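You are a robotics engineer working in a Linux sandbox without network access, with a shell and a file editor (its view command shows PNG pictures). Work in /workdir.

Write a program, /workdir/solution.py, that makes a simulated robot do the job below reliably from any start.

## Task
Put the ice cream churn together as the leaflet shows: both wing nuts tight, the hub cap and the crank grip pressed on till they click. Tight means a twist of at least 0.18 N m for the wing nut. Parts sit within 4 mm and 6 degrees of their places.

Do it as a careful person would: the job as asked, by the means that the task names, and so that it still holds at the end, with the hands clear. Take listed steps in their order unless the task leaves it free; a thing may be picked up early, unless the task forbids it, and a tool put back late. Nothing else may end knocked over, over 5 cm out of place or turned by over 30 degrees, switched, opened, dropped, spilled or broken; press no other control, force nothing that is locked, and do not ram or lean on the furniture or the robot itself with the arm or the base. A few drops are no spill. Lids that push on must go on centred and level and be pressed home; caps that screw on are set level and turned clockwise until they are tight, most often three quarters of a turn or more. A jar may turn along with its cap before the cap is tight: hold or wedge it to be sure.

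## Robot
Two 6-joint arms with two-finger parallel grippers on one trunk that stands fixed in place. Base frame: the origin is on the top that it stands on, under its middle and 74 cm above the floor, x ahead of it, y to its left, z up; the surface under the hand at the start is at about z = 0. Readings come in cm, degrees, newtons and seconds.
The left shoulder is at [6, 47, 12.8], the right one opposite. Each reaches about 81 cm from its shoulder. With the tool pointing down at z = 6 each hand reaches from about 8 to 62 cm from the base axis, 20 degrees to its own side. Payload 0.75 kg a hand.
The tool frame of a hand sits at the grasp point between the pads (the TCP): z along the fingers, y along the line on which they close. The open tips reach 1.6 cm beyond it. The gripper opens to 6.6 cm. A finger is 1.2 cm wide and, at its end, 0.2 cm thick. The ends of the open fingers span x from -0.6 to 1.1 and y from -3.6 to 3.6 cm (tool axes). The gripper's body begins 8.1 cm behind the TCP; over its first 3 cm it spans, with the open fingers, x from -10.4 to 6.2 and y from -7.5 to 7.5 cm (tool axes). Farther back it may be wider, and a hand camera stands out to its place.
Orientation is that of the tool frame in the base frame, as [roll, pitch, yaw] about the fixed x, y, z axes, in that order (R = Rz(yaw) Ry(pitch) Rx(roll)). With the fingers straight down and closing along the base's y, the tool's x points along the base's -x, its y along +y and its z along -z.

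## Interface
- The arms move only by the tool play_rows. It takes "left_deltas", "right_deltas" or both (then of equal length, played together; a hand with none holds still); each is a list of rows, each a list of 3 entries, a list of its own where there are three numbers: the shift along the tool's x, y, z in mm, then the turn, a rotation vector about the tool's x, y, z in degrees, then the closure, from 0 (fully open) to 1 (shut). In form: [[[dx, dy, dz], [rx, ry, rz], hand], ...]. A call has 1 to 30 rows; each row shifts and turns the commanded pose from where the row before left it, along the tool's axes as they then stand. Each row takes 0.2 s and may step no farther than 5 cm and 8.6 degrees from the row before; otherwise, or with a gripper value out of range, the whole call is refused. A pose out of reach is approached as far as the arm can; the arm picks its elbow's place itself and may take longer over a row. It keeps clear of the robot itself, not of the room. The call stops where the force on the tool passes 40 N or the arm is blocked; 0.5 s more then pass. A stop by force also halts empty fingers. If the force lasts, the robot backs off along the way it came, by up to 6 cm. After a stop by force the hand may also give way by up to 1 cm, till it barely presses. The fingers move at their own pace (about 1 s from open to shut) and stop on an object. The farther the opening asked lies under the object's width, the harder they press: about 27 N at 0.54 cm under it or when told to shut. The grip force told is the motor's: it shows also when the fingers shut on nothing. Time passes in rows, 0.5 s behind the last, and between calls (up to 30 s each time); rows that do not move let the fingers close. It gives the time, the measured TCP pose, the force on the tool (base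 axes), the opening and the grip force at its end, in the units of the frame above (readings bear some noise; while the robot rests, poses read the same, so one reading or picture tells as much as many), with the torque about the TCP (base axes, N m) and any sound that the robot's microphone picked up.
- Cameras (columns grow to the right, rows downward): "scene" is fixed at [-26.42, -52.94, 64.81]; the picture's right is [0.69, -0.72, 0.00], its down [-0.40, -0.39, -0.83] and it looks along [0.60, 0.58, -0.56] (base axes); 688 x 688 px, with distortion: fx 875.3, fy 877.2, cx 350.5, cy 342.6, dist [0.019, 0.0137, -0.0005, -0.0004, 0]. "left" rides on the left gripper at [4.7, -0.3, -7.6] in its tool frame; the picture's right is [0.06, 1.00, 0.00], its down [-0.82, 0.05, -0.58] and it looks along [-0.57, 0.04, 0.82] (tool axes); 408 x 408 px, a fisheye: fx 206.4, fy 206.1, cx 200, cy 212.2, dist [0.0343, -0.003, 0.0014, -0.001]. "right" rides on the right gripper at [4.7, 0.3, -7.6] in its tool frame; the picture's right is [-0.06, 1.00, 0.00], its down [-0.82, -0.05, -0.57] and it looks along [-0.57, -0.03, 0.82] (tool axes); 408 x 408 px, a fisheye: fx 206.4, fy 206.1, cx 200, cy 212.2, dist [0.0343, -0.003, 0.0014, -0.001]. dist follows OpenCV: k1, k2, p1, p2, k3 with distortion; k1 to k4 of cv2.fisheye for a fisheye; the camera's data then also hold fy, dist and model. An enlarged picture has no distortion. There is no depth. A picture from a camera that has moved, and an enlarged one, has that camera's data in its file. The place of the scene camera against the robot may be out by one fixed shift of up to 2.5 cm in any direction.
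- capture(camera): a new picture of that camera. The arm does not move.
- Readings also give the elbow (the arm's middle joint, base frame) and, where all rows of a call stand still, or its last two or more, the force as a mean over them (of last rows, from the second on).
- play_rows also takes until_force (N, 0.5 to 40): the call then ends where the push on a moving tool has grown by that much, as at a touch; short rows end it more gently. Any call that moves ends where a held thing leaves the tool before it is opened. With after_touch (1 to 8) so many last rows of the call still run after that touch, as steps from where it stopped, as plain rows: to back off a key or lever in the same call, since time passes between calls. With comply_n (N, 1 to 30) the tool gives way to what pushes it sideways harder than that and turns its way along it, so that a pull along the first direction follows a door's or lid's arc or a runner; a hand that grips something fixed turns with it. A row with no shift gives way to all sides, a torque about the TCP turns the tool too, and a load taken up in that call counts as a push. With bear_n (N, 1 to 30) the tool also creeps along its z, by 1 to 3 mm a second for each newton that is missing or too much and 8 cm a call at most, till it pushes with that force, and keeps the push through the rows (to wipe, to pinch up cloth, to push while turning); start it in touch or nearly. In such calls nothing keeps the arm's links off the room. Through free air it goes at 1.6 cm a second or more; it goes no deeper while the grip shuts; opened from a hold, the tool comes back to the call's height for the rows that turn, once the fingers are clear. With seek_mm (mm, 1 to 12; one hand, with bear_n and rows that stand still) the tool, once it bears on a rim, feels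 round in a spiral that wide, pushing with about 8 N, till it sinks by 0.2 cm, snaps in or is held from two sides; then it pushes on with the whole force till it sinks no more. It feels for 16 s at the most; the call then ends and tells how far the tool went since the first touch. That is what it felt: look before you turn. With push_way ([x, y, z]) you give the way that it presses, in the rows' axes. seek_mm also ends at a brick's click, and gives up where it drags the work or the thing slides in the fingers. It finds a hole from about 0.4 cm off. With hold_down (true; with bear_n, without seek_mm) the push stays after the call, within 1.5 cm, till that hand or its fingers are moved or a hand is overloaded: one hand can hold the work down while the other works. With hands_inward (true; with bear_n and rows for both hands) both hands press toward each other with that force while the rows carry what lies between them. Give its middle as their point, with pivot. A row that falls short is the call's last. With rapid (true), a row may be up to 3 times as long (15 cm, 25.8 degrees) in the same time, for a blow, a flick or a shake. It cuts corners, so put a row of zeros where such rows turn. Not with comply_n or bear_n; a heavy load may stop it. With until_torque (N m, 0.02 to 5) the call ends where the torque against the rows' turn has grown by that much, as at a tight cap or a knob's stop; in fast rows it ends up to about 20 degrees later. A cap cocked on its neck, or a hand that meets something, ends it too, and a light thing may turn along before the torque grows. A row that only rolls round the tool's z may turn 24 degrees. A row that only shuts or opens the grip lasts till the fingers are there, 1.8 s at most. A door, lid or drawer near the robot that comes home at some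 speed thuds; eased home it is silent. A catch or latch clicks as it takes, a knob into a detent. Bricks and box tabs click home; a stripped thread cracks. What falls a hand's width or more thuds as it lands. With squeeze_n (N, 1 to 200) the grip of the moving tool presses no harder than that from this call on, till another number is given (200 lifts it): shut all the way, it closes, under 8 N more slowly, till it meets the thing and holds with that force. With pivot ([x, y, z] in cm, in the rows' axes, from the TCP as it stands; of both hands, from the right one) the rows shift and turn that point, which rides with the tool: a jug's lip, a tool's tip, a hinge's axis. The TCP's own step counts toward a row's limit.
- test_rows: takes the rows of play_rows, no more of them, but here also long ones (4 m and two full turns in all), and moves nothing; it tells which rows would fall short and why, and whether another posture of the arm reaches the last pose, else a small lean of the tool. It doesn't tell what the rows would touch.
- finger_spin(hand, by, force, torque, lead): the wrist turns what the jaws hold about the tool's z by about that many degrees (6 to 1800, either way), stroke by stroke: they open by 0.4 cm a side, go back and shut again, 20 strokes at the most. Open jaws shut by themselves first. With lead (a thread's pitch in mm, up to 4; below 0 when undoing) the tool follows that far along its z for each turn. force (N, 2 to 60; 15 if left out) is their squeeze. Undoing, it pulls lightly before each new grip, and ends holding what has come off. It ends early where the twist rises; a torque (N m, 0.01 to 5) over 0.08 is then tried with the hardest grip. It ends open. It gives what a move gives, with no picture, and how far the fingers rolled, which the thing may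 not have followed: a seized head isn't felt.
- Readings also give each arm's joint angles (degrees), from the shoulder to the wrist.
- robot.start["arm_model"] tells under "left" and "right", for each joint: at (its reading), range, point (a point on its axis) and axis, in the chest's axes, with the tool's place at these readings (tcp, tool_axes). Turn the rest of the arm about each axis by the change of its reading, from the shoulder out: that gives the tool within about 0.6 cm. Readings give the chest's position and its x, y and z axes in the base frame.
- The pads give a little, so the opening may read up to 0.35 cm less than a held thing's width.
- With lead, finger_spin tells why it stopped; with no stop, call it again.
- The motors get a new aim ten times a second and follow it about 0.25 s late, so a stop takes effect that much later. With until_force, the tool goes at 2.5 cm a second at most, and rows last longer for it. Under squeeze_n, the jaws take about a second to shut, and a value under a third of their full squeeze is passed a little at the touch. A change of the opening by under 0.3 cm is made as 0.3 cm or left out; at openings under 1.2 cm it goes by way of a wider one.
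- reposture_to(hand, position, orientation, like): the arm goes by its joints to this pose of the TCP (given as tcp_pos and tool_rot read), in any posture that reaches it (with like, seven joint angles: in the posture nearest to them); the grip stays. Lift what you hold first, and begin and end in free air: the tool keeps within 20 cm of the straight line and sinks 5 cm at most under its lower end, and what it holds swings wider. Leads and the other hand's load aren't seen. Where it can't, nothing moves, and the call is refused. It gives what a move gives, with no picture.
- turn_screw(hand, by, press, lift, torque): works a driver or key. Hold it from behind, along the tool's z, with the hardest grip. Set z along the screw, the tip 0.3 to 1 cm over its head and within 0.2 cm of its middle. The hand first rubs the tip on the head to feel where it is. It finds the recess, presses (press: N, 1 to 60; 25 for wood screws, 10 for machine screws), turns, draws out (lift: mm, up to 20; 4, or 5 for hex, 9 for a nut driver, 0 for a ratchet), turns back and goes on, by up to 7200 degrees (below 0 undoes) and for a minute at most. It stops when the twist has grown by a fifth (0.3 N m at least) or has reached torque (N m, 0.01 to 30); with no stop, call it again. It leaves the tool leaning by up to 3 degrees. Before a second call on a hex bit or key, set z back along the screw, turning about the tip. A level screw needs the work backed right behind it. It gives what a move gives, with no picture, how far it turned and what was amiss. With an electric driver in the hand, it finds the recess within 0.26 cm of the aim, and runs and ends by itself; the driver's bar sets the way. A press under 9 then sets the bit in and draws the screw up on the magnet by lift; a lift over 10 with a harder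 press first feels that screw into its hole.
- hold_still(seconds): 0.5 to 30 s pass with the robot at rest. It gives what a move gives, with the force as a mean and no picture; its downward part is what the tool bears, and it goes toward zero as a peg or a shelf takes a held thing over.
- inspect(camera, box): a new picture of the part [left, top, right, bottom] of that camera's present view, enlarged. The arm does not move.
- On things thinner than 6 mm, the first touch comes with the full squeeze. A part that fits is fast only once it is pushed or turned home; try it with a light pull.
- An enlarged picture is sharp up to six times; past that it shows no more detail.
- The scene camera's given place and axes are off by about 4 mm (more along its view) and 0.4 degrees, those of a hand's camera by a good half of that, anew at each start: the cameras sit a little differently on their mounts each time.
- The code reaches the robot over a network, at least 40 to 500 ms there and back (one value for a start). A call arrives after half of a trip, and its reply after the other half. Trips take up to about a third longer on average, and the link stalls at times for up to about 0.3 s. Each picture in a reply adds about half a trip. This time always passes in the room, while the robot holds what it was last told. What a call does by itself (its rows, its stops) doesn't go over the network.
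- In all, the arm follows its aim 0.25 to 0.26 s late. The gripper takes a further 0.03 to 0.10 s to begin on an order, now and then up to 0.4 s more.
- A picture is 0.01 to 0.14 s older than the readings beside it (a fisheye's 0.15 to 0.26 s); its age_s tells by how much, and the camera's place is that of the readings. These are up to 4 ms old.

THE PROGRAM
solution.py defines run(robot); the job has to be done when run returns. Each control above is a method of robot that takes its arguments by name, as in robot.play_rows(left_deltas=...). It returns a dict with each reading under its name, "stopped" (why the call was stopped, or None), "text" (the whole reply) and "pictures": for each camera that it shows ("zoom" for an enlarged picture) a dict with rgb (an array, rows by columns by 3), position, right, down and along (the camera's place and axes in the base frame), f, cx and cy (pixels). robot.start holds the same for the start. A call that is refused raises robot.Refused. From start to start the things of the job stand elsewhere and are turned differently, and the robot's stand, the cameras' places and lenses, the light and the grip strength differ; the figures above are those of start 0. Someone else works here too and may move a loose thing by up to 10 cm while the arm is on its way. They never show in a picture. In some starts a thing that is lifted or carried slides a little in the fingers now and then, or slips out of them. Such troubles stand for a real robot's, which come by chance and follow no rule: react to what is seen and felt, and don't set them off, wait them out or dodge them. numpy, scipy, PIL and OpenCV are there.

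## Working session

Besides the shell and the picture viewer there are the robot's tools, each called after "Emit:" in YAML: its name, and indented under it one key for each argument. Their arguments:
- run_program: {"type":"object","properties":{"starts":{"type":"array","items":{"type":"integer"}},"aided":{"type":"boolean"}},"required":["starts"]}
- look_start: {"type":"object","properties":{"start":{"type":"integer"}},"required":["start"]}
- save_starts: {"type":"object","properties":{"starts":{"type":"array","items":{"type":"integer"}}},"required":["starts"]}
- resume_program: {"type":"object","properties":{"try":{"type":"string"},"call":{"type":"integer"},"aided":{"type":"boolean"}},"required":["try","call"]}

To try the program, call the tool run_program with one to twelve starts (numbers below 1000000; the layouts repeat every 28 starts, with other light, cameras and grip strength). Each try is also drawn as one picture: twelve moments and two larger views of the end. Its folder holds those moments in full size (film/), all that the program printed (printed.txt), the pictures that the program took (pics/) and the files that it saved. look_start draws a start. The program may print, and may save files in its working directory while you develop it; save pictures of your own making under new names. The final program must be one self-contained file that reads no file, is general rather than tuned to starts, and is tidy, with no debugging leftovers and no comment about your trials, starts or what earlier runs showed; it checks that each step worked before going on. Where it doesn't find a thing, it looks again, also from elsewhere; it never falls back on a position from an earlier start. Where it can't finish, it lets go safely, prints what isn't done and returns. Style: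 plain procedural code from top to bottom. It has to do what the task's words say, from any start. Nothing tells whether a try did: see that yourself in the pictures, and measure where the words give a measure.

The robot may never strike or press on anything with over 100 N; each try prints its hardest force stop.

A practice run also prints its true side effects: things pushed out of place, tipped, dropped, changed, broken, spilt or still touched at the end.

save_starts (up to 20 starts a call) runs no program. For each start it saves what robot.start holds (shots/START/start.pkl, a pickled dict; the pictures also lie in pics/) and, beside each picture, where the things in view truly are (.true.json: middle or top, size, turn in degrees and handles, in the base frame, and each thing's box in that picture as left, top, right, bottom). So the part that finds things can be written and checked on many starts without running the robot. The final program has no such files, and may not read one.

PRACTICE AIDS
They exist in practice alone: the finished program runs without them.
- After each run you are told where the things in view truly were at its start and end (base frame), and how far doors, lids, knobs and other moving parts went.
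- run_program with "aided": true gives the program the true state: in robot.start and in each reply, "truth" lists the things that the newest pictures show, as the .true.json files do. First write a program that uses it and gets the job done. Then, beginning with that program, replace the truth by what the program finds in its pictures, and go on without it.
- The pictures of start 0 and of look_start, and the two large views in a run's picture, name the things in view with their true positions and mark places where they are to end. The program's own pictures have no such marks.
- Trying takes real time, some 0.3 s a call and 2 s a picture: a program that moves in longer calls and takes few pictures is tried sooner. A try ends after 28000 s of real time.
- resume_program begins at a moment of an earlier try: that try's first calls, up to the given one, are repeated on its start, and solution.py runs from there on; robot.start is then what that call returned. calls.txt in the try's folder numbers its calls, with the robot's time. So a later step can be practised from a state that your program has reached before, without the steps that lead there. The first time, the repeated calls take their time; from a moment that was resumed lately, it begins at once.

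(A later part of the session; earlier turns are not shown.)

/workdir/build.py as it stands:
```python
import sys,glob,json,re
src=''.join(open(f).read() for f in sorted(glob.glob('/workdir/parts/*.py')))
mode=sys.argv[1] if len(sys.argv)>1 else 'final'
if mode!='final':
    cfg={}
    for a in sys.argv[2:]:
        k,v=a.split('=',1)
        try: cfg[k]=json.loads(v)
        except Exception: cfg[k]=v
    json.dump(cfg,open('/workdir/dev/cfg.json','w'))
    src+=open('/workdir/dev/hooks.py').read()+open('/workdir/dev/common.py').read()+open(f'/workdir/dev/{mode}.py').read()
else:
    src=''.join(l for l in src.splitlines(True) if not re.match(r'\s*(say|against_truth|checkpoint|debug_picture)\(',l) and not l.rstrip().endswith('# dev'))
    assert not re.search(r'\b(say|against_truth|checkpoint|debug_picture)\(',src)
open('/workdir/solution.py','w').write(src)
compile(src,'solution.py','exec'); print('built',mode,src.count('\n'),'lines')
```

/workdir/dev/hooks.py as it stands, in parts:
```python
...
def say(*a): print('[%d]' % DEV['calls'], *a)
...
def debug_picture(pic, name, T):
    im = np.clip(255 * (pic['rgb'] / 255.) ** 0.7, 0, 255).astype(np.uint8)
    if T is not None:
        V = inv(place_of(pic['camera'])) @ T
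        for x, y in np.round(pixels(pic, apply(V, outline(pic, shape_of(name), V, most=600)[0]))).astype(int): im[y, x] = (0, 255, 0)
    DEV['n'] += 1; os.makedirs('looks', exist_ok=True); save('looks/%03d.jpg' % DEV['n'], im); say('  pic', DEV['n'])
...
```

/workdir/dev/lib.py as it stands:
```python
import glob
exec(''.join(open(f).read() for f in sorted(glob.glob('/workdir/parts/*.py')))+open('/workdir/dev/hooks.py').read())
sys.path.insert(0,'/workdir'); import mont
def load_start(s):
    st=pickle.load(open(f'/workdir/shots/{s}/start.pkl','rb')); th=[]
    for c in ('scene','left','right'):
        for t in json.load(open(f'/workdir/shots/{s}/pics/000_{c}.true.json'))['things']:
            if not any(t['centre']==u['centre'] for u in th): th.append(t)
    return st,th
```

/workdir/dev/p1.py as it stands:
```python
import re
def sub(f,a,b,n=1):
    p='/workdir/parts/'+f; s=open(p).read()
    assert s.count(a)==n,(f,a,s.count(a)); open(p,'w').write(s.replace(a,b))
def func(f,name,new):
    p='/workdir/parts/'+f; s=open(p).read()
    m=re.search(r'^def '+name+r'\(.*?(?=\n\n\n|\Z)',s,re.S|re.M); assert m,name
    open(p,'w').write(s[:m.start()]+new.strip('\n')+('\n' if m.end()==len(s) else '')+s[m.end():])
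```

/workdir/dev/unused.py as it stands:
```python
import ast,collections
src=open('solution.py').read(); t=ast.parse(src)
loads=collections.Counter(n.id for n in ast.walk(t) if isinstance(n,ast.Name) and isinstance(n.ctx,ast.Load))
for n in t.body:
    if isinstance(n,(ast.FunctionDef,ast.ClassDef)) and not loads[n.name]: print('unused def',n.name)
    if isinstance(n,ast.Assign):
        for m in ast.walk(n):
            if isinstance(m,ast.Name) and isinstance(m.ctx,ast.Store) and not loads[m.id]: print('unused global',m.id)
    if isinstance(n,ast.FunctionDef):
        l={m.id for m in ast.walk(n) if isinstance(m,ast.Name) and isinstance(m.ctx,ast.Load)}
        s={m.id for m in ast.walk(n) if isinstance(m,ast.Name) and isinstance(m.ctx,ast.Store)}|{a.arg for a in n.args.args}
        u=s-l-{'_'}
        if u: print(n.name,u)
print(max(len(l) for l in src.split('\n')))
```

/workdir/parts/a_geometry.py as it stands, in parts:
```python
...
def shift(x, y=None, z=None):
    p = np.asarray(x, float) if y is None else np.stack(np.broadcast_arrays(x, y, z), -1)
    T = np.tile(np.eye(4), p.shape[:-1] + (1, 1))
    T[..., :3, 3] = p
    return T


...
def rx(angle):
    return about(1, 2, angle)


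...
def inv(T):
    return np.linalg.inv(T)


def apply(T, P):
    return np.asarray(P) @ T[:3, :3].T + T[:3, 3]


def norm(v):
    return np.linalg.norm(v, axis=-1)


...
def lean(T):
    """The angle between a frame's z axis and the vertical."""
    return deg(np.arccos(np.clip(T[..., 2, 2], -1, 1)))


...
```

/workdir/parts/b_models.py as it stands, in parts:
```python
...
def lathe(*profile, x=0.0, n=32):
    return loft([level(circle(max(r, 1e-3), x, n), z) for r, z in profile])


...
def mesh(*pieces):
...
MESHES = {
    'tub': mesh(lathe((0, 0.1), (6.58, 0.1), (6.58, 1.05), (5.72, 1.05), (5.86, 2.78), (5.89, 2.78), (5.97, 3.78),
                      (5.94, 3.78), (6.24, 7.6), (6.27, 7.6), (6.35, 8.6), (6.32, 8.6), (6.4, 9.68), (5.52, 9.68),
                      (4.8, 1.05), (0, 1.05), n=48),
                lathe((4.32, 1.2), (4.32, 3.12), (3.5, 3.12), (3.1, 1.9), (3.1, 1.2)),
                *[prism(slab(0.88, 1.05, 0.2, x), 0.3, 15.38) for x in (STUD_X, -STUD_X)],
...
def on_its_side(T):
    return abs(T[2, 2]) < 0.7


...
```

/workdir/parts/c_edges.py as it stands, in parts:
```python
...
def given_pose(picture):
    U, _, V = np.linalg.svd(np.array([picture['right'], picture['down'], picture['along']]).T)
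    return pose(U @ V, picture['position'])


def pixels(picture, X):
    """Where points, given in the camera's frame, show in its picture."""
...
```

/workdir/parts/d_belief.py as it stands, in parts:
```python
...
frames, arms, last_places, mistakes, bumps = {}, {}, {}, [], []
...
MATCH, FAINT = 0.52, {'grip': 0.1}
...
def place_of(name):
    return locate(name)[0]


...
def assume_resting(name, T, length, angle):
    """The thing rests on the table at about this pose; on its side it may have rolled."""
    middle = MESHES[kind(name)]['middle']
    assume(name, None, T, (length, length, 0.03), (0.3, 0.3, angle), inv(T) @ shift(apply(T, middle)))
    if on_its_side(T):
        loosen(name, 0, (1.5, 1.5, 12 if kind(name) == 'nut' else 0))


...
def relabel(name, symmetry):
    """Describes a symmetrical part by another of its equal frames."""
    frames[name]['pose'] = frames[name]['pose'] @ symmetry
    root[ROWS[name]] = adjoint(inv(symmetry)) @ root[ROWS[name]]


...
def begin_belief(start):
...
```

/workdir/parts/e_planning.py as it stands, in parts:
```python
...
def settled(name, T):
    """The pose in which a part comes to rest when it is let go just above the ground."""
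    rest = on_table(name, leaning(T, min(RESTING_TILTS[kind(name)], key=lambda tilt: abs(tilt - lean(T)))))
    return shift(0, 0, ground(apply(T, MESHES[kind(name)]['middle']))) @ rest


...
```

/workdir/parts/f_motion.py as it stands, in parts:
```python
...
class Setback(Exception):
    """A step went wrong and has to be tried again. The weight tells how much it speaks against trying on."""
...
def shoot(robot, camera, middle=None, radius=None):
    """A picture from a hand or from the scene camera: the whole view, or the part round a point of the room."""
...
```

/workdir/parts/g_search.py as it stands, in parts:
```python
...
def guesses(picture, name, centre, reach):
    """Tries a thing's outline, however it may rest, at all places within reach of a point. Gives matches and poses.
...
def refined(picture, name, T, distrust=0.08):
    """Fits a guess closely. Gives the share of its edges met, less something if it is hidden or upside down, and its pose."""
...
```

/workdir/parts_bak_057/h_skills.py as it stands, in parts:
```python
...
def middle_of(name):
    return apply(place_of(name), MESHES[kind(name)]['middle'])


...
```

View /workdir/pics/a.png

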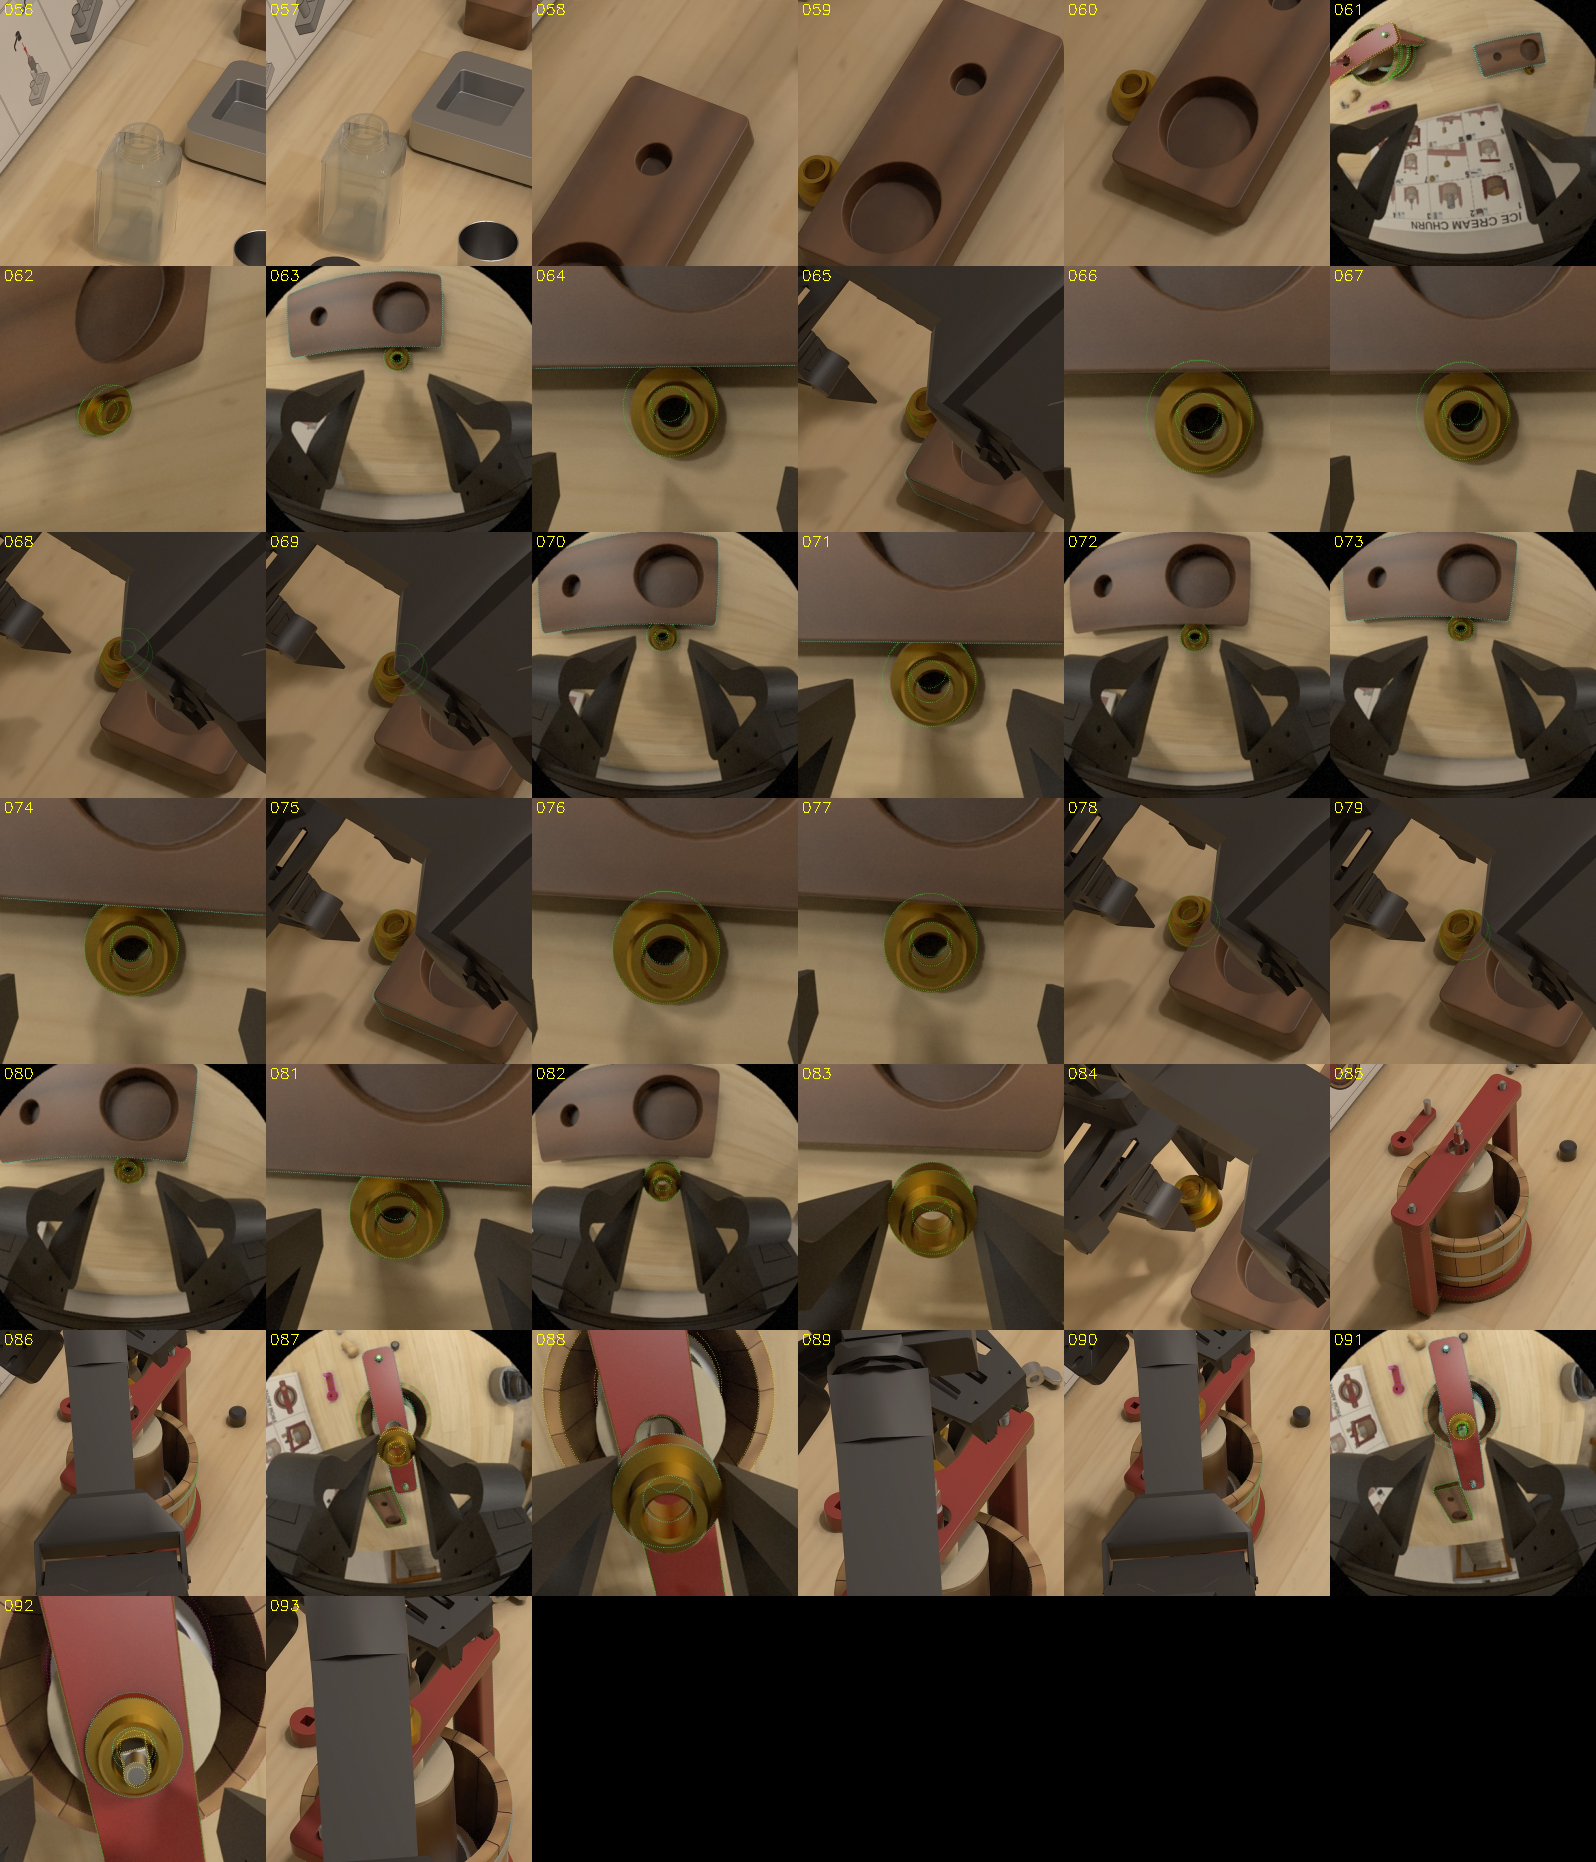

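```bash
cd /workdir; cat > dev/t19.py <<'E'
exec(open('/workdir/dev/lib.py').read())
st,th=load_start(0); begin_belief(st)
LAY=json.load(open('/workdir/dev/layouts.json'))
MESHES['spigot']=mesh(lathe((0,0),(0.91,0),(0.91,0.3)))
def blockers_in(c,n): return [],np.zeros((0,4))
def load(f):
    d=json.load(open(f)); d['rgb']=cv2.imread(f[:-4]+'png')[...,::-1].copy(); d['camera']='scene'; frames['scene']['pose']=given_pose(d); return d
def test(f,tag):
    d=load(f); C=given_pose(d)
    w=len(d['rgb'])/2; ray=C[:3,:3]@((w-d['cx'])/d['f'],(w-d['cy'])/d['f'],1); c=C[:3,3]+ray*(1.5-C[2,3])/ray[2]
    g=guesses(d,'bush',c,2.0); out=[]
    for up in (1,-1):
        T=max((x for x in g if x[1][2,2]*up>0.9),key=lambda x:x[0])[1]
        s,T=refined(d,'bush',T,0); s,T=refined(d,'bush',T,0); out.append(s)
    out.append(refined(d,'spigot',T,0)[0])
    print(tag,os.path.basename(f),np.array(out),'diff %.2f'%(out[1]-out[0]),'view %.0f'%(180-lean(C)),flush=True)
for n in (420,426,428,429,436): test('/workdir/runs/057_start161/pics/%d_zoom.json'%n,'DOWN')
for f in sorted(glob.glob('/workdir/runs/059_start161/pics/*_zoom.json')):
    d=json.load(open(f))
    if norm(np.array(d['position'])-(45.6,38,1))<22 and d['position'][2]<20: test(f,'DOWN2')
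for run in sorted(glob.glob('/workdir/runs/057_*')+glob.glob('/workdir/runs/053_*')+glob.glob('/workdir/runs/050_*')):
    t=[t for t in LAY[str(int(run.split('start')[-1])%28)] if t['name']=='brass bush'][0]
    if t['tilt']>5: continue
    for f in sorted(glob.glob(run+'/pics/[2-5]??_zoom.json')):
        d=json.load(open(f)); v=np.array(t['centre'])-d['position']
        if 12<norm(v)<20 and norm(pixels(d,apply(inv(given_pose(d)),t['centre']))-204)<130 and d['f']>500: test(f,run[-3:]); break
E
time python dev/t19.py
```

```text
DOWN 420_zoom.json [0.66 0.72 0.7 ] diff 0.05 view 36
DOWN 426_zoom.json [0.62 0.66 0.67] diff 0.04 view 25
DOWN 428_zoom.json [0.63 0.64 0.67] diff 0.01 view 25
DOWN 429_zoom.json [0.62 0.67 0.69] diff 0.04 view 25
DOWN 436_zoom.json [0.58 0.63 0.67] diff 0.05 view 25
DOWN2 486_zoom.json [0.62 0.66 0.68] diff 0.04 view 25
DOWN2 488_zoom.json [0.63 0.64 0.67] diff 0.01 view 25
DOWN2 489_zoom.json [0.63 0.66 0.66] diff 0.04 view 25
DOWN2 495_zoom.json [0.55 0.61 0.82] diff 0.06 view 25
DOWN2 503_zoom.json [0.51 0.57 0.82] diff 0.06 view 29
DOWN2 505_zoom.json [0.5  0.55 0.81] diff 0.05 view 29
DOWN2 506_zoom.json [0.51 0.58 0.82] diff 0.07 view 29
DOWN2 512_zoom.json [0.35 0.52 0.81] diff 0.17 view 31
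DOWN2 520_zoom.json [0.59 0.51 0.52] diff -0.08 view 31
119 386_zoom.json [0.73 0.48 0.39] diff -0.25 view 35
121 316_zoom.json [0.82 0.51 0.01] diff -0.32 view 14
122 420_zoom.json [0.82 0.29 0.31] diff -0.53 view 72
123 485_zoom.json [0.75 0.25 0.27] diff -0.50 view 24
124 396_zoom.json [0.76 0.26 0.27] diff -0.50 view 46
125 309_zoom.json [0.73 0.27 0.29] diff -0.46 view 57
126 395_zoom.json [0.73 0.54 0.38] diff -0.19 view 33
127 310_zoom.json [0.73 0.3  0.27] diff -0.43 view 47
142 359_zoom.json [0.7  0.45 0.3 ] diff -0.25 view 35
143 381_zoom.json [0.79 0.44 0.32] diff -0.35 view 44
144 304_zoom.json [0.76 0.37 0.37] diff -0.39 view 43
145 401_zoom.json [0.75 0.31 0.4 ] diff -0.44 view 65
146 325_zoom.json [0.78 0.43 0.28] diff -0.35 view 41
148 311_zoom.json [0.81 0.29 0.3 ] diff -0.52 view 62
149 343_zoom.json [0.77 0.32 0.3 ] diff -0.45 view 26
150 404_zoom.json [0.81 0.32 0.32] diff -0.50 view 72
151 335_zoom.json [0.76 0.51 0.02] diff -0.25 view 24
152 395_zoom.json [0.74 0.42 0.31] diff -0.33 view 46
153 332_zoom.json [0.68 0.26 0.19] diff -0.42 view 57
154 372_zoom.json [0.82 0.34 0.22] diff -0.48 view 55
155 369_zoom.json [0.73 0.42 0.37] diff -0.31 view 47
156 309_zoom.json [0.01 0.01 0.08] diff -0.00 view 46
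157 339_zoom.json [0.77 0.39 0.27] diff -0.38 view 44
158 308_zoom.json [0.74 0.45 0.29] diff -0.29 view 36
159 457_zoom.json [0.7  0.46 0.29] diff -0.25 view 36
160 328_zoom.json [0.76 0.28 0.27] diff -0.48 view 57
180 419_zoom.json [0.73 0.38 0.34] diff -0.36 view 46
real	0m10.240s
user	0m10.397s
sys	0m0.088s
```

```bash
cd /workdir/dev; cat > p36.py <<'E'
from p1 import *
func('h_skills.py','check_ends','''
def check_bush(robot, hand):
    """Makes sure which way up a standing bush is. One on its head matches either outline from above, an upright one only its own."""
    picture = shoot(robot, hand, middle_of('bush'), 3.5)
    found, fits = guesses(picture, 'bush', middle_of('bush'), 2) if picture else [], []
    for up in (1, -1):
        _, T = max((guess for guess in found if up * guess[1][2, 2] > 0.9), key=lambda guess: guess[0], default=(0, None))
        if T is None:
            return
        fits.append(refined(picture, 'bush', refined(picture, 'bush', T, 0)[1], 0))
    score, T = fits[int(fits[1][0] > fits[0][0] - 0.09)]
    say('  bush up/down', fits[0][0], fits[1][0]); debug_picture(picture, 'bush', T)
    if score > MATCH and T[2, 2] * place_of('bush')[2, 2] < 0:
        assume_resting('bush', settled('bush', T), 0.4, 10)
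        raise Setback('the bush stands the other way up')


def check_ends(robot, hand, name):
    """The two ends of some round parts look much alike. Makes sure that the part does not lie end for end."""
    middle, T, scores = MESHES[name]['middle'], place_of(name), [(0, 0)]
    if name == 'bush' and not on_its_side(T) and T[2, 3] < 6:
        return check_bush(robot, hand)
    flip = shift(middle) @ rx(180) @ shift(-middle)
    for camera in (hand, 'scene'):
        for end in (0, 2):
            picture = shoot(robot, camera, apply(T, middle * end), 3.5)
            if picture is not None:
                scores.append([refined(picture, name, U, 0)[0] for U in (T, T @ flip)])
                say('  ends', camera, end, scores[-1]); debug_picture(picture, name, T)
    as_believed, flipped = np.transpose(scores)
    if flipped.sum() > as_believed.sum() + 0.06 and flipped.max() > MATCH:
        relabel(name, flip)
        raise Setback('the %s lies the other way round' % name)
''')
E
python p36.py; cd ..; python build.py xv fitted=4 count=5 'lost={"bush":[40,20,15]}'
```

```text
built xv 2495 lines
```

Emit:
resume_program:
  try: "057_start161"
  call: 351

```text
start 161: the program ran to its end; ended at 937 s after 225 calls; force stops 0; side effects: none; picture: runs/060_start161/film.png
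truly, at the start (base frame, cm): churn tub middle [31.1, 4.2, 8.8], turned -92.0 degrees; freezer can middle [16.2, 14.2, 5.8], turned -1.0 degrees; dasher middle [24.4, 33.0, 9.0], turned -13.0 degrees; can lid middle [18.3, 4.2, 1.2], turned 100.0 degrees; churn bridge middle [33.2, -27.5, 0.6], turned 171.0 degrees; brass bush middle [47.0, 31.4, 1.3], turned -91.0 degrees; churn crank middle [43.5, -6.4, 1.4], turned -94.0 degrees; wing nut middle [37.6, -20.4, 0.8], turned -132.0 degrees; wing nut middle [24.2, -34.4, 0.8], turned 167.0 degrees; hub cap middle [27.3, -11.2, 0.9], turned -54.0 degrees; crank grip middle [36.9, -13.2, 1.2], turned -64.0 degrees; ice cream churn leaflet middle [61.5, 6.6, 13.3], turned -91.0 degrees; dasher block middle [39.6, 32.8, 1.2], turned -86.0 degrees; pump collar middle [37.8, -49.0, 1.7], turned -90.0 degrees
truly, at the end (base frame, cm): churn tub middle [31.1, 4.2, 8.8], turned -92.0 degrees; freezer can middle [31.1, 4.3, 7.6], turned 5.0 degrees; dasher middle [31.1, 4.3, 11.2], turned 0.0 degrees; can lid middle [31.1, 4.3, 13.9], turned 99.0 degrees; churn bridge middle [31.1, 4.3, 16.2], turned -92.0 degrees; brass bush middle [31.1, 4.4, 16.8], turned -74.0 degrees; churn crank middle [43.5, -6.4, 1.4], turned -94.0 degrees; wing nut middle [37.6, -20.4, 0.8], turned -132.0 degrees; wing nut middle [24.2, -34.4, 0.8], turned 167.0 degrees; hub cap middle [27.3, -11.2, 0.9], turned -54.0 degrees; pump stand middle [32.3, -75.0, 1.5], turned -90.0 degrees; dosing cup middle [28.3, -56.0, 2.6], turned -90.0 degrees; square pump jar middle [39.8, -58.0, 5.3], turned -84.0 degrees; pump barrel middle [39.8, -89.0, 6.1], turned -90.0 degrees; pump collar middle [37.8, -49.0, 1.7], turned -90.0 degrees
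Setback with the bush: the bush stands the other way up.
Setback with the bush: the bush cannot be set down as it is held.
```

```bash
cd /workdir; python build.py; python dev/unused.py; cp -r parts parts_bak_061; cp solution.py final_061.py; grep -n "ATTEMPTS" solution.py
```

```text
built final 2333 lines
unused def run
150
```

Emit:
run_program:
  starts: [162,163,164,165,166,167,168,169,170,171]

```text
start 162: the program ran to its end; ended at 1688 s after 992 calls; force stops 0; side effects: none; picture: runs/061_start162/film.png
truly, at the start (base frame, cm): churn tub middle [36.3, 6.6, 8.8], turned -87.0 degrees; freezer can middle [32.3, 38.7, 5.8], turned -90.0 degrees; dasher middle [8.4, 28.2, 9.0], turned 50.0 degrees; can lid middle [18.6, 16.1, 1.2], turned -86.0 degrees; churn bridge middle [48.6, -25.9, 0.6], turned 153.0 degrees; brass bush middle [44.0, 21.4, 1.1], turned 4.0 degrees; churn crank middle [29.0, 22.6, 1.4], turned -56.0 degrees; wing nut middle [16.6, -10.9, 0.8], turned 23.0 degrees; wing nut middle [18.8, 6.0, 0.8], turned 140.0 degrees; hub cap middle [47.5, -15.0, 0.9], turned 25.0 degrees; crank grip middle [29.6, -12.5, 1.2], turned 2.0 degrees; dasher block middle [41.8, 34.5, 1.2], turned -90.0 degrees; ice cream churn leaflet middle [58.5, 14.2, 13.3], turned -86.0 degrees
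truly, at the end (base frame, cm): churn tub middle [36.3, 6.6, 8.8], turned -87.0 degrees; freezer can middle [36.4, 6.7, 7.6], turned -134.0 degrees; can lid middle [36.4, 6.7, 14.0], turned -80.0 degrees; churn bridge middle [36.4, 6.6, 16.2], turned -87.0 degrees; brass bush middle [36.4, 6.5, 16.8], turned -10.0 degrees; churn crank middle [36.5, 4.1, 19.1], turned -87.0 degrees; wing nut middle [36.7, -1.6, 17.8], turned 34.0 degrees; wing nut middle [36.0, 14.8, 17.8], turned -48.0 degrees; hub cap middle [36.4, 6.5, 20.2], turned 15.0 degrees; crank grip middle [36.6, 1.4, 20.5], turned -51.0 degrees; pump stand middle [32.3, -70.0, 1.5], turned -90.0 degrees; dosing cup middle [28.3, -51.0, 2.6], turned -90.0 degrees; pump barrel middle [39.8, -84.0, 6.1], turned -90.0 degrees; square pump jar middle [39.8, -53.0, 5.3], turned -84.0 degrees; drying block middle [39.8, -91.0, 1.7], turned -90.0 degrees
Setback with the grip: the grip is not as it was.
The churn is together.

start 163: the program ran to its end; ended at 1911 s after 583 calls; force stops 0; side effects: none; picture: runs/061_start163/film.png
truly, at the start (base frame, cm): churn tub middle [19.5, 2.7, 8.8], turned 160.0 degrees; freezer can middle [28.8, 37.7, 5.8], turned -57.0 degrees; dasher middle [55.4, 27.0, 9.0], turned 0.0 degrees; can lid middle [23.5, 18.7, 1.2], turned -116.0 degrees; churn bridge middle [43.6, -17.1, 0.6], turned 63.0 degrees; brass bush middle [47.8, 13.2, 1.1], turned 96.0 degrees; churn crank middle [32.1, -19.9, 1.4], turned -62.0 degrees; wing nut middle [33.9, -10.5, 0.8], turned 26.0 degrees; wing nut middle [34.7, 5.3, 0.8], turned -23.0 degrees; hub cap middle [23.5, -34.0, 0.9], turned 169.0 degrees; crank grip middle [4.4, -22.0, 1.2], turned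 148.0 degrees; dasher block middle [41.8, 24.5, 1.2], turned -90.0 degrees; ice cream churn leaflet middle [63.5, 0.6, 13.3], turned -90.0 degrees; pump collar middle [37.8, -54.0, 1.7], turned -90.0 degrees
truly, at the end (base frame, cm): churn tub middle [19.5, 2.7, 8.8], turned 160.0 degrees; freezer can middle [19.6, 2.7, 7.6], turned -104.0 degrees; dasher middle [55.4, 27.0, 9.0], turned 0.0 degrees; can lid middle [23.5, 18.7, 1.2], turned -116.0 degrees; brass bush middle [47.8, 13.2, 1.1], turned 96.0 degrees; wing nut middle [34.7, 5.3, 0.8], turned -23.0 degrees; hub cap middle [23.5, -34.0, 0.9], turned 169.0 degrees; crank grip middle [4.4, -22.0, 1.2], turned 148.0 degrees; dosing cup middle [28.3, -61.0, 2.6], turned -90.0 degrees; pump stand middle [32.3, -80.0, 1.5], turned -90.0 degrees; square pump jar middle [39.8, -63.0, 5.3], turned -84.0 degrees; pump collar middle [37.8, -54.0, 1.7], turned -90.0 degrees; pump barrel middle [39.8, -94.0, 6.1], turned -90.0 degrees
Setback with the dasher: the dasher is nowhere to be seen.
Setback with the dasher: the dasher is nowhere to be seen.
Not done: dasher, lid, bridge, bush, first nut, second nut, crank, cap, grip.

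start 164: the program ran to its end; ended at 1825 s after 1360 calls; force stops 0; side effects: none; picture: runs/061_start164/film.png
truly, at the start (base frame, cm): churn tub middle [13.8, 15.8, 8.8], turned -4.0 degrees; freezer can middle [14.4, -5.1, 5.8], turned 144.0 degrees; dasher middle [51.2, 35.7, 9.0], turned 125.0 degrees; can lid middle [44.6, 3.8, 1.2], turned -99.0 degrees; churn bridge middle [39.1, -30.9, 0.6], turned -96.0 degrees; brass bush middle [41.2, -3.3, 1.1], turned -154.0 degrees; churn crank middle [19.0, -26.4, 1.4], turned -168.0 degrees; wing nut middle [25.5, 2.4, 0.8], turned -169.0 degrees; wing nut middle [27.5, -37.1, 0.8], turned -55.0 degrees; hub cap middle [18.5, -39.9, 0.9], turned 131.0 degrees; crank grip middle [30.6, -4.9, 1.2], turned 178.0 degrees; dasher block middle [41.8, 19.5, 1.2], turned -90.0 degrees; ice cream churn leaflet middle [62.9, -3.8, 13.3], turned -90.0 degrees
truly, at the end (base frame, cm): churn tub middle [13.8, 15.8, 8.8], turned -4.0 degrees; freezer can middle [13.7, 15.7, 7.6], turned 145.0 degrees; can lid middle [13.7, 15.7, 14.0], turned -131.0 degrees; churn bridge middle [13.7, 15.7, 16.2], turned -4.0 degrees; brass bush middle [13.7, 15.7, 16.8], turned -121.0 degrees; churn crank middle [11.3, 15.8, 19.2], turned 179.0 degrees; wing nut middle [22.0, 15.2, 17.8], turned -168.0 degrees; wing nut middle [5.6, 16.3, 17.8], turned 162.0 degrees; hub cap middle [13.7, 15.7, 20.1], turned -17.0 degrees; crank grip middle [30.6, -4.5, 1.2], turned 106.0 degrees; dosing cup middle [28.3, -66.0, 2.6], turned -90.0 degrees; pump stand middle [32.3, -85.0, 1.5], turned -90.0 degrees; square pump jar middle [39.8, -68.0, 5.3], turned -84.0 degrees; pump collar middle [37.8, -59.0,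 1.7], turned -90.0 degrees
Setback with the cap: the cap has not clicked.
Setback with the cap: the cap has not clicked.
Setback with the cap: the cap has not clicked.
Setback with the cap: the cap has not clicked.
Setback with the cap: the cap has not clicked.
Setback with the cap: the cap has not clicked.
Setback with the cap: the cap has not clicked.
Setback with the cap: the cap has not clicked.
Setback with the cap: the cap has not clicked.
Setback with the cap: the cap has not clicked.
Setback with the cap: the cap has not clicked.
Setback with the cap: the cap has not clicked.
Setback with the cap: the cap has not clicked.
Setback with the cap: the cap has not clicked.
Setback with the cap: the cap has not clicked.
Setback with the cap: the cap has not clicked.
Not done: cap, grip.

start 165: the program ran to its end; ended at 1389 s after 974 calls; force stops 1, the hardest at 40 N; side effects: none; picture: runs/061_start165/film.png
truly, at the start (base frame, cm): churn tub middle [13.3, 14.4, 8.8], turned 98.0 degrees; freezer can middle [19.2, 34.2, 5.8], turned 11.0 degrees; dasher middle [54.5, 43.2, 9.0], turned 35.0 degrees; can lid middle [29.1, 31.0, 1.2], turned -113.0 degrees; churn bridge middle [46.5, -12.3, 0.6], turned -78.0 degrees; brass bush middle [37.1, 17.4, 1.1], turned 127.0 degrees; churn crank middle [35.3, -18.6, 1.4], turned 79.0 degrees; wing nut middle [29.8, 20.3, 0.8], turned 77.0 degrees; wing nut middle [32.8, -1.5, 0.8], turned -64.0 degrees; hub cap middle [32.6, 3.9, 0.9], turned -178.0 degrees; crank grip middle [18.9, -3.4, 1.2], turned -150.0 degrees; dasher block middle [41.8, 39.5, 1.2], turned -90.0 degrees; ice cream churn leaflet middle [62.0, 14.1, 13.3], turned -89.0 degrees; pump collar middle [37.8,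 -39.0, 1.7], turned -90.0 degrees
truly, at the end (base frame, cm): churn tub middle [13.1, 14.7, 8.8], turned 98.0 degrees; freezer can middle [13.1, 14.7, 7.6], turned -45.0 degrees; can lid middle [13.0, 14.7, 13.9], turned -145.0 degrees; churn bridge middle [13.1, 14.6, 16.2], turned -82.0 degrees; brass bush middle [13.0, 14.7, 16.8], turned 88.0 degrees; churn crank middle [13.3, 12.3, 19.2], turned -84.0 degrees; wing nut middle [12.0, 22.8, 17.8], turned -10.0 degrees; wing nut middle [14.2, 6.6, 17.8], turned -142.0 degrees; hub cap middle [13.0, 14.7, 20.1], turned 160.0 degrees; crank grip middle [13.6, 9.7, 20.6], turned 93.0 degrees; pump stand middle [32.3, -65.0, 1.5], turned -90.0 degrees; pump barrel middle [39.8, -79.0, 6.1], turned -90.0 degrees; dosing cup middle [28.3, -46.0, 2.6], turned -90.0 degrees; pump plunger middle [39.8, -88.5, 6.0], turned -90.0 degrees; drying block middle [39.8, -86.0, 1.7], turned -90.0 degrees; square pump jar middle [39.8, -48.0, 5.3], turned -84.0 degrees
Setback with the can: the can is not as it was.
Setback with the second nut: stopped in row 4 (left hand): the force on the tool passed its limit at 40 N (the readings are from after the stop); the commanded pose is now the measured one.
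The churn is together.

start 166: the program ran to its end; ended at 1736 s after 1063 calls; force stops 0; side effects: none; picture: runs/061_start166/film.png
truly, at the start (base frame, cm): churn tub middle [25.6, -0.6, 8.8], turned -6.0 degrees; freezer can middle [16.0, 33.2, 5.8], turned -25.0 degrees; dasher middle [25.8, 13.8, 9.0], turned 3.0 degrees; can lid middle [30.9, 28.5, 1.2], turned 97.0 degrees; churn bridge middle [48.6, -27.5, 0.6], turned -174.0 degrees; brass bush middle [50.2, -7.7, 1.1], turned 9.0 degrees; churn crank middle [4.4, -20.2, 1.4], turned -83.0 degrees; wing nut middle [35.8, 15.6, 0.8], turned 66.0 degrees; wing nut middle [24.5, -18.8, 0.8], turned -97.0 degrees; hub cap middle [19.8, -19.9, 0.9], turned 138.0 degrees; crank grip middle [38.9, -0.9, 1.2], turned 86.0 degrees; ice cream churn leaflet middle [62.7, 5.0, 13.3], turned -90.0 degrees; dasher block middle [41.8, 29.5, 1.2], turned -90.0 degrees; pump collar middle [37.8, -49.0, 1.7], turned -90.0 degrees
truly, at the end (base frame, cm): churn tub middle [25.6, -0.6, 8.8], turned -7.0 degrees; freezer can middle [25.7, -0.7, 7.6], turned -27.0 degrees; can lid middle [25.6, -0.7, 13.9], turned 58.0 degrees; churn bridge middle [25.5, -0.7, 16.2], turned 173.0 degrees; brass bush middle [25.6, -0.6, 16.8], turned 0.0 degrees; churn crank middle [23.3, -0.4, 19.1], turned 175.0 degrees; wing nut middle [17.4, 0.4, 17.8], turned 41.0 degrees; wing nut middle [33.7, -1.6, 17.8], turned 142.0 degrees; hub cap middle [25.7, -0.6, 20.2], turned 141.0 degrees; crank grip middle [20.5, -0.1, 20.5], turned 175.0 degrees; pump stand middle [32.3, -75.0, 1.5], turned -90.0 degrees; dosing cup middle [28.3, -56.0, 2.6], turned -90.0 degrees; pump barrel middle [39.8, -89.0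, 6.1], turned -90.0 degrees; square pump jar middle [39.8, -58.0, 5.3], turned -84.0 degrees; pump collar middle [37.8, -49.0, 1.7], turned -90.0 degrees
Setback with the first nut: the fingers missed the first nut.
The churn is together.

start 167: the program ran to its end; ended at 1519 s after 1073 calls; force stops 0; side effects: none; picture: runs/061_start167/film.png
truly, at the start (base frame, cm): churn tub middle [31.3, 0.4, 8.8], turned 9.0 degrees; freezer can middle [12.9, 32.8, 5.8], turned -134.0 degrees; dasher middle [16.1, 3.0, 9.0], turned 59.0 degrees; can lid middle [22.9, 17.4, 1.2], turned -108.0 degrees; churn bridge middle [29.8, -23.2, 0.6], turned -132.0 degrees; brass bush middle [32.4, 27.2, 1.1], turned 79.0 degrees; churn crank middle [12.0, -25.0, 1.4], turned -167.0 degrees; wing nut middle [22.7, -35.1, 0.8], turned -11.0 degrees; wing nut middle [24.3, -11.6, 0.8], turned -30.0 degrees; hub cap middle [16.7, -19.6, 0.9], turned -128.0 degrees; crank grip middle [6.3, -17.6, 1.2], turned -143.0 degrees; pump collar middle [32.8, -54.0, 1.7], turned -90.0 degrees; square pump jar middle [34.8, -63.0, 5.3], turned -84.0 degrees; dosing cup middle [23.3, -61.0, 2.6], turned -90.0 degrees; dasher block middle [37.9, 29.6, 1.2], turned -82.0 degrees
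truly, at the end (base frame, cm): churn tub middle [31.6, 1.0, 8.8], turned 17.0 degrees; freezer can middle [31.7, 1.0, 7.6], turned -130.0 degrees; can lid middle [31.7, 1.1, 13.9], turned -151.0 degrees; churn bridge middle [31.6, 1.1, 16.2], turned -163.0 degrees; brass bush middle [31.5, 1.1, 16.8], turned 88.0 degrees; churn crank middle [29.2, 0.6, 19.2], turned -166.0 degrees; wing nut middle [39.5, 3.4, 17.8], turned -44.0 degrees; wing nut middle [23.8, -1.4, 17.8], turned 139.0 degrees; hub cap middle [31.5, 1.1, 20.2], turned 146.0 degrees; crank grip middle [26.6, -0.1, 20.5], turned -20.0 degrees; dosing cup middle [23.3, -61.0, 2.6], turned -90.0 degrees; pump stand middle [27.3, -80.0, 1.5], turned -90.0 degrees; square pump jar middle [34.8, -63.0, 5.3], turned -84.0 degrees; pump collar middle [32.8, -54.0, 1.7], turned -90.0 degrees; pump barrel middle [34.8, -94.0, 6.1], turned -90.0 degrees
Setback with the first nut: the first nut is not as it was.
Setback with the first nut: stopped in row 4 (right hand): the held thing left the tool; the commanded pose is now the measured one.
The churn is together.

start 168: the program ran to its end; ended at 1658 s after 999 calls; force stops 0; side effects: none; picture: runs/061_start168/film.png
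truly, at the start (base frame, cm): churn tub middle [18.2, 3.6, 8.8], turned -101.0 degrees; freezer can middle [18.9, 22.7, 5.8], turned 106.0 degrees; dasher middle [21.3, 32.6, 9.0], turned 75.0 degrees; can lid middle [32.7, 47.0, 1.2], turned 127.0 degrees; churn bridge middle [30.9, -17.5, 0.6], turned -90.0 degrees; brass bush middle [42.4, -5.4, 1.1], turned 62.0 degrees; churn crank middle [34.3, 7.0, 1.4], turned -81.0 degrees; wing nut middle [10.4, -13.3, 0.8], turned 101.0 degrees; wing nut middle [29.9, -31.1, 0.8], turned -150.0 degrees; hub cap middle [46.0, -20.8, 0.9], turned 79.0 degrees; crank grip middle [30.8, -3.4, 1.2], turned 109.0 degrees; dasher block middle [36.8, 29.5, 1.2], turned -90.0 degrees; ice cream churn leaflet middle [56.8, 7.0, 13.3], turned -93.0 degrees; pump collar middle [32.8, -49.0, 1.7], turned -90.0 degrees
truly, at the end (base frame, cm): churn tub middle [18.2, 3.6, 8.8], turned -102.0 degrees; freezer can middle [18.1, 3.7, 7.6], turned 101.0 degrees; can lid middle [18.2, 3.7, 14.0], turned 55.0 degrees; churn bridge middle [18.1, 3.6, 16.2], turned -102.0 degrees; brass bush middle [18.1, 3.6, 16.8], turned 138.0 degrees; churn crank middle [17.5, 1.3, 19.1], turned -104.0 degrees; wing nut middle [16.5, -4.4, 17.8], turned 101.0 degrees; wing nut middle [19.9, 11.6, 17.8], turned 112.0 degrees; hub cap middle [18.1, 3.6, 20.1], turned 155.0 degrees; crank grip middle [16.9, -1.4, 20.5], turned -132.0 degrees; pump stand middle [27.3, -75.0, 1.5], turned -90.0 degrees; dosing cup middle [23.3, -56.0, 2.6], turned -90.0 degrees; square pump jar middle [34.8, -58.0, 5.3], turned -84.0 degrees; pump barrel middle [34.8, -89.0, 6.1], turned -90.0 degrees; pump collar middle [32.8, -49.0, 1.7], turned -90.0 degrees; drying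 block middle [34.8, -96.0, 1.7], turned -90.0 degrees
The churn is together.

start 169: the program ran to its end; ended at 2953 s after 1609 calls; force stops 0; side effects: none; picture: runs/061_start169/film.png
truly, at the start (base frame, cm): churn tub middle [30.8, 10.3, 8.8], turned -105.0 degrees; freezer can middle [19.1, 55.0, 5.8], turned 12.0 degrees; dasher middle [30.8, 26.4, 9.0], turned -61.0 degrees; can lid middle [16.5, 33.5, 1.2], turned 77.0 degrees; churn bridge middle [44.0, 11.4, 0.6], turned -86.0 degrees; brass bush middle [47.5, 7.9, 1.1], turned 93.0 degrees; churn crank middle [37.6, -8.3, 1.4], turned 114.0 degrees; wing nut middle [14.2, 13.7, 0.8], turned -101.0 degrees; wing nut middle [38.2, -24.8, 0.8], turned -106.0 degrees; hub cap middle [16.8, 8.1, 0.9], turned -15.0 degrees; crank grip middle [13.3, 2.5, 1.2], turned 110.0 degrees; ice cream churn leaflet middle [61.3, 14.9, 13.3], turned -87.0 degrees; dasher block middle [41.8, 39.5, 1.2], turned -90.0 degrees; pump collar middle [37.8, -39.0, 1.7], turned -90.0 degrees; dosing cup middle [28.3, -46.0, 2.6], turned -90.0 degrees; square pump jar middle [39.8, -48.0, 5.3], turned -84.0 degrees
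truly, at the end (base frame, cm): churn tub middle [30.9, 10.3, 8.8], turned -106.0 degrees; freezer can middle [30.9, 10.4, 7.6], turned 127.0 degrees; can lid middle [31.0, 10.4, 14.0], turned -64.0 degrees; churn bridge middle [31.0, 10.3, 16.2], turned -106.0 degrees; brass bush middle [31.0, 10.3, 16.8], turned 98.0 degrees; churn crank middle [30.2, 8.0, 19.1], turned -108.0 degrees; wing nut middle [33.1, 18.2, 17.8], turned 26.0 degrees; wing nut middle [28.7, 2.4, 17.8], turned 178.0 degrees; hub cap middle [31.0, 10.3, 20.1], turned 26.0 degrees; crank grip middle [29.4, 5.5, 20.5], turned 106.0 degrees; pump stand middle [32.3, -65.0, 1.5], turned -90.0 degrees; pump barrel middle [39.8, -79.0, 6.1], turned -90.0 degrees; dosing cup middle [28.3, -46.0, 2.6], turned -90.0 degrees; drying block middle [39.8, -86.0, 1.7], turned -90.0 degrees; square pump jar middle [39.8, -48.0, 5.3], turned -84.0 degrees
Setback with the can: stopped in row 12 (left hand): the held thing left the tool; the commanded pose is now the measured one.
Setback with the can: the can is nowhere to be seen.
Setback with the can: the can is not as it was.
Setback with the first nut: stopped in row 3 (left hand): the held thing left the tool; the commanded pose is now the measured one.
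Setback with the crank: stopped in row 4 (right hand): the held thing left the tool; the commanded pose is now the measured one.
Setback with the crank: the crank is not as it was.
Setback with the grip: the grip does not go in.
The churn is together.

start 170: the program ran to its end; ended at 1983 s after 1180 calls; force stops 0; side effects: none; picture: runs/061_start170/film.png
truly, at the start (base frame, cm): churn tub middle [25.1, 25.5, 8.8], turned 92.0 degrees; freezer can middle [21.5, 62.5, 5.8], turned 155.0 degrees; dasher middle [31.7, 44.4, 9.0], turned 77.0 degrees; can lid middle [12.3, 32.4, 1.2], turned 90.0 degrees; churn bridge middle [44.0, -1.3, 0.6], turned -91.0 degrees; brass bush middle [42.8, 35.5, 1.1], turned -171.0 degrees; churn crank middle [13.5, -6.0, 1.4], turned 109.0 degrees; wing nut middle [43.0, 17.2, 0.8], turned 156.0 degrees; wing nut middle [30.8, 3.6, 0.8], turned -170.0 degrees; hub cap middle [49.3, 12.9, 0.9], turned 103.0 degrees; crank grip middle [28.6, 9.3, 1.2], turned -8.0 degrees; square pump jar middle [39.8, -38.0, 5.3], turned -84.0 degrees; pump stand middle [32.3, -55.0, 1.5], turned -90.0 degrees; dosing cup middle [28.3, -36.0, 2.6], turned -90.0 degrees; dasher block middle [41.8, 49.5, 1.2], turned -90.0 degrees; pump barrel middle [39.8, -69.0, 6.1], turned -90.0 degrees
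truly, at the end (base frame, cm): churn tub middle [25.1, 25.5, 8.8], turned 93.0 degrees; freezer can middle [25.1, 25.4, 7.6], turned 65.0 degrees; can lid middle [25.2, 25.4, 13.9], turned 142.0 degrees; churn bridge middle [25.2, 25.5, 16.2], turned 93.0 degrees; brass bush middle [25.2, 25.4, 16.8], turned 160.0 degrees; churn crank middle [25.2, 27.8, 19.1], turned 90.0 degrees; wing nut middle [24.7, 33.7, 17.8], turned 91.0 degrees; wing nut middle [25.5, 17.3, 17.8], turned -39.0 degrees; hub cap middle [25.2, 25.4, 20.1], turned 67.0 degrees; crank grip middle [25.2, 30.5, 20.5], turned 118.0 degrees; pump barrel middle [39.8, -69.0, 6.1], turned -90.0 degrees; pump stand middle [32.3, -55.0, 1.5], turned -90.0 degrees; pump plunger middle [39.8, -78.5, 6.0], turned -90.0 degrees; drying block middle [39.8, -76.0, 1.7], turned -90.0 degrees
Setback with the bridge: stopped in row 14 (left hand): the held thing left the tool; the commanded pose is now the measured one.
Setback with the bush: the bush is not as it was.
Setback with the first nut: the first nut cannot be set down as it is held.
Setback with the first nut: stopped in row 6 (left hand): the held thing left the tool; the commanded pose is now the measured one.
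Setback with the first nut: the first nut is not as it was.
The churn is together.

start 171: the program ran to its end; ended at 1531 s after 1009 calls; force stops 0; side effects: none; picture: runs/061_start171/film.png
truly, at the start (base frame, cm): churn tub middle [29.8, 0.8, 8.8], turned -81.0 degrees; freezer can middle [17.0, 34.8, 5.8], turned -71.0 degrees; dasher middle [46.2, 37.1, 9.0], turned 122.0 degrees; can lid middle [12.1, 0.9, 1.2], turned 59.0 degrees; churn bridge middle [10.2, -17.4, 0.6], turned -118.0 degrees; brass bush middle [13.2, 22.2, 1.1], turned 5.0 degrees; churn crank middle [24.3, -42.8, 1.4], turned 45.0 degrees; wing nut middle [27.9, -23.9, 0.8], turned -52.0 degrees; wing nut middle [10.6, -34.2, 0.8], turned -123.0 degrees; hub cap middle [34.2, -20.1, 0.9], turned -47.0 degrees; crank grip middle [22.6, -16.6, 1.2], turned -27.0 degrees; dasher block middle [36.8, 24.5, 1.2], turned -90.0 degrees; pump collar middle [32.8, -54.0, 1.7], turned -90.0 degrees
truly, at the end (base frame, cm): churn tub middle [29.9, 0.7, 8.8], turned -84.0 degrees; freezer can middle [29.9, 0.8, 7.6], turned -88.0 degrees; can lid middle [30.0, 0.8, 13.9], turned 138.0 degrees; churn bridge middle [30.0, 0.8, 16.2], turned -84.0 degrees; brass bush middle [30.0, 0.7, 16.8], turned 16.0 degrees; churn crank middle [30.2, -1.6, 19.1], turned -82.0 degrees; wing nut middle [29.0, 8.9, 17.8], turned 126.0 degrees; wing nut middle [30.9, -7.4, 17.8], turned 143.0 degrees; hub cap middle [29.9, 0.7, 20.1], turned -121.0 degrees; crank grip middle [30.6, -4.3, 20.5], turned -103.0 degrees; dosing cup middle [23.3, -61.0, 2.6], turned -90.0 degrees; pump stand middle [27.3, -80.0, 1.5], turned -90.0 degrees; square pump jar middle [34.8, -63.0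, 5.3], turned -84.0 degrees; pump collar middle [32.8, -54.0, 1.7], turned -90.0 degrees
Setback with the bridge: the bridge is not as it was.
The churn is together.
```

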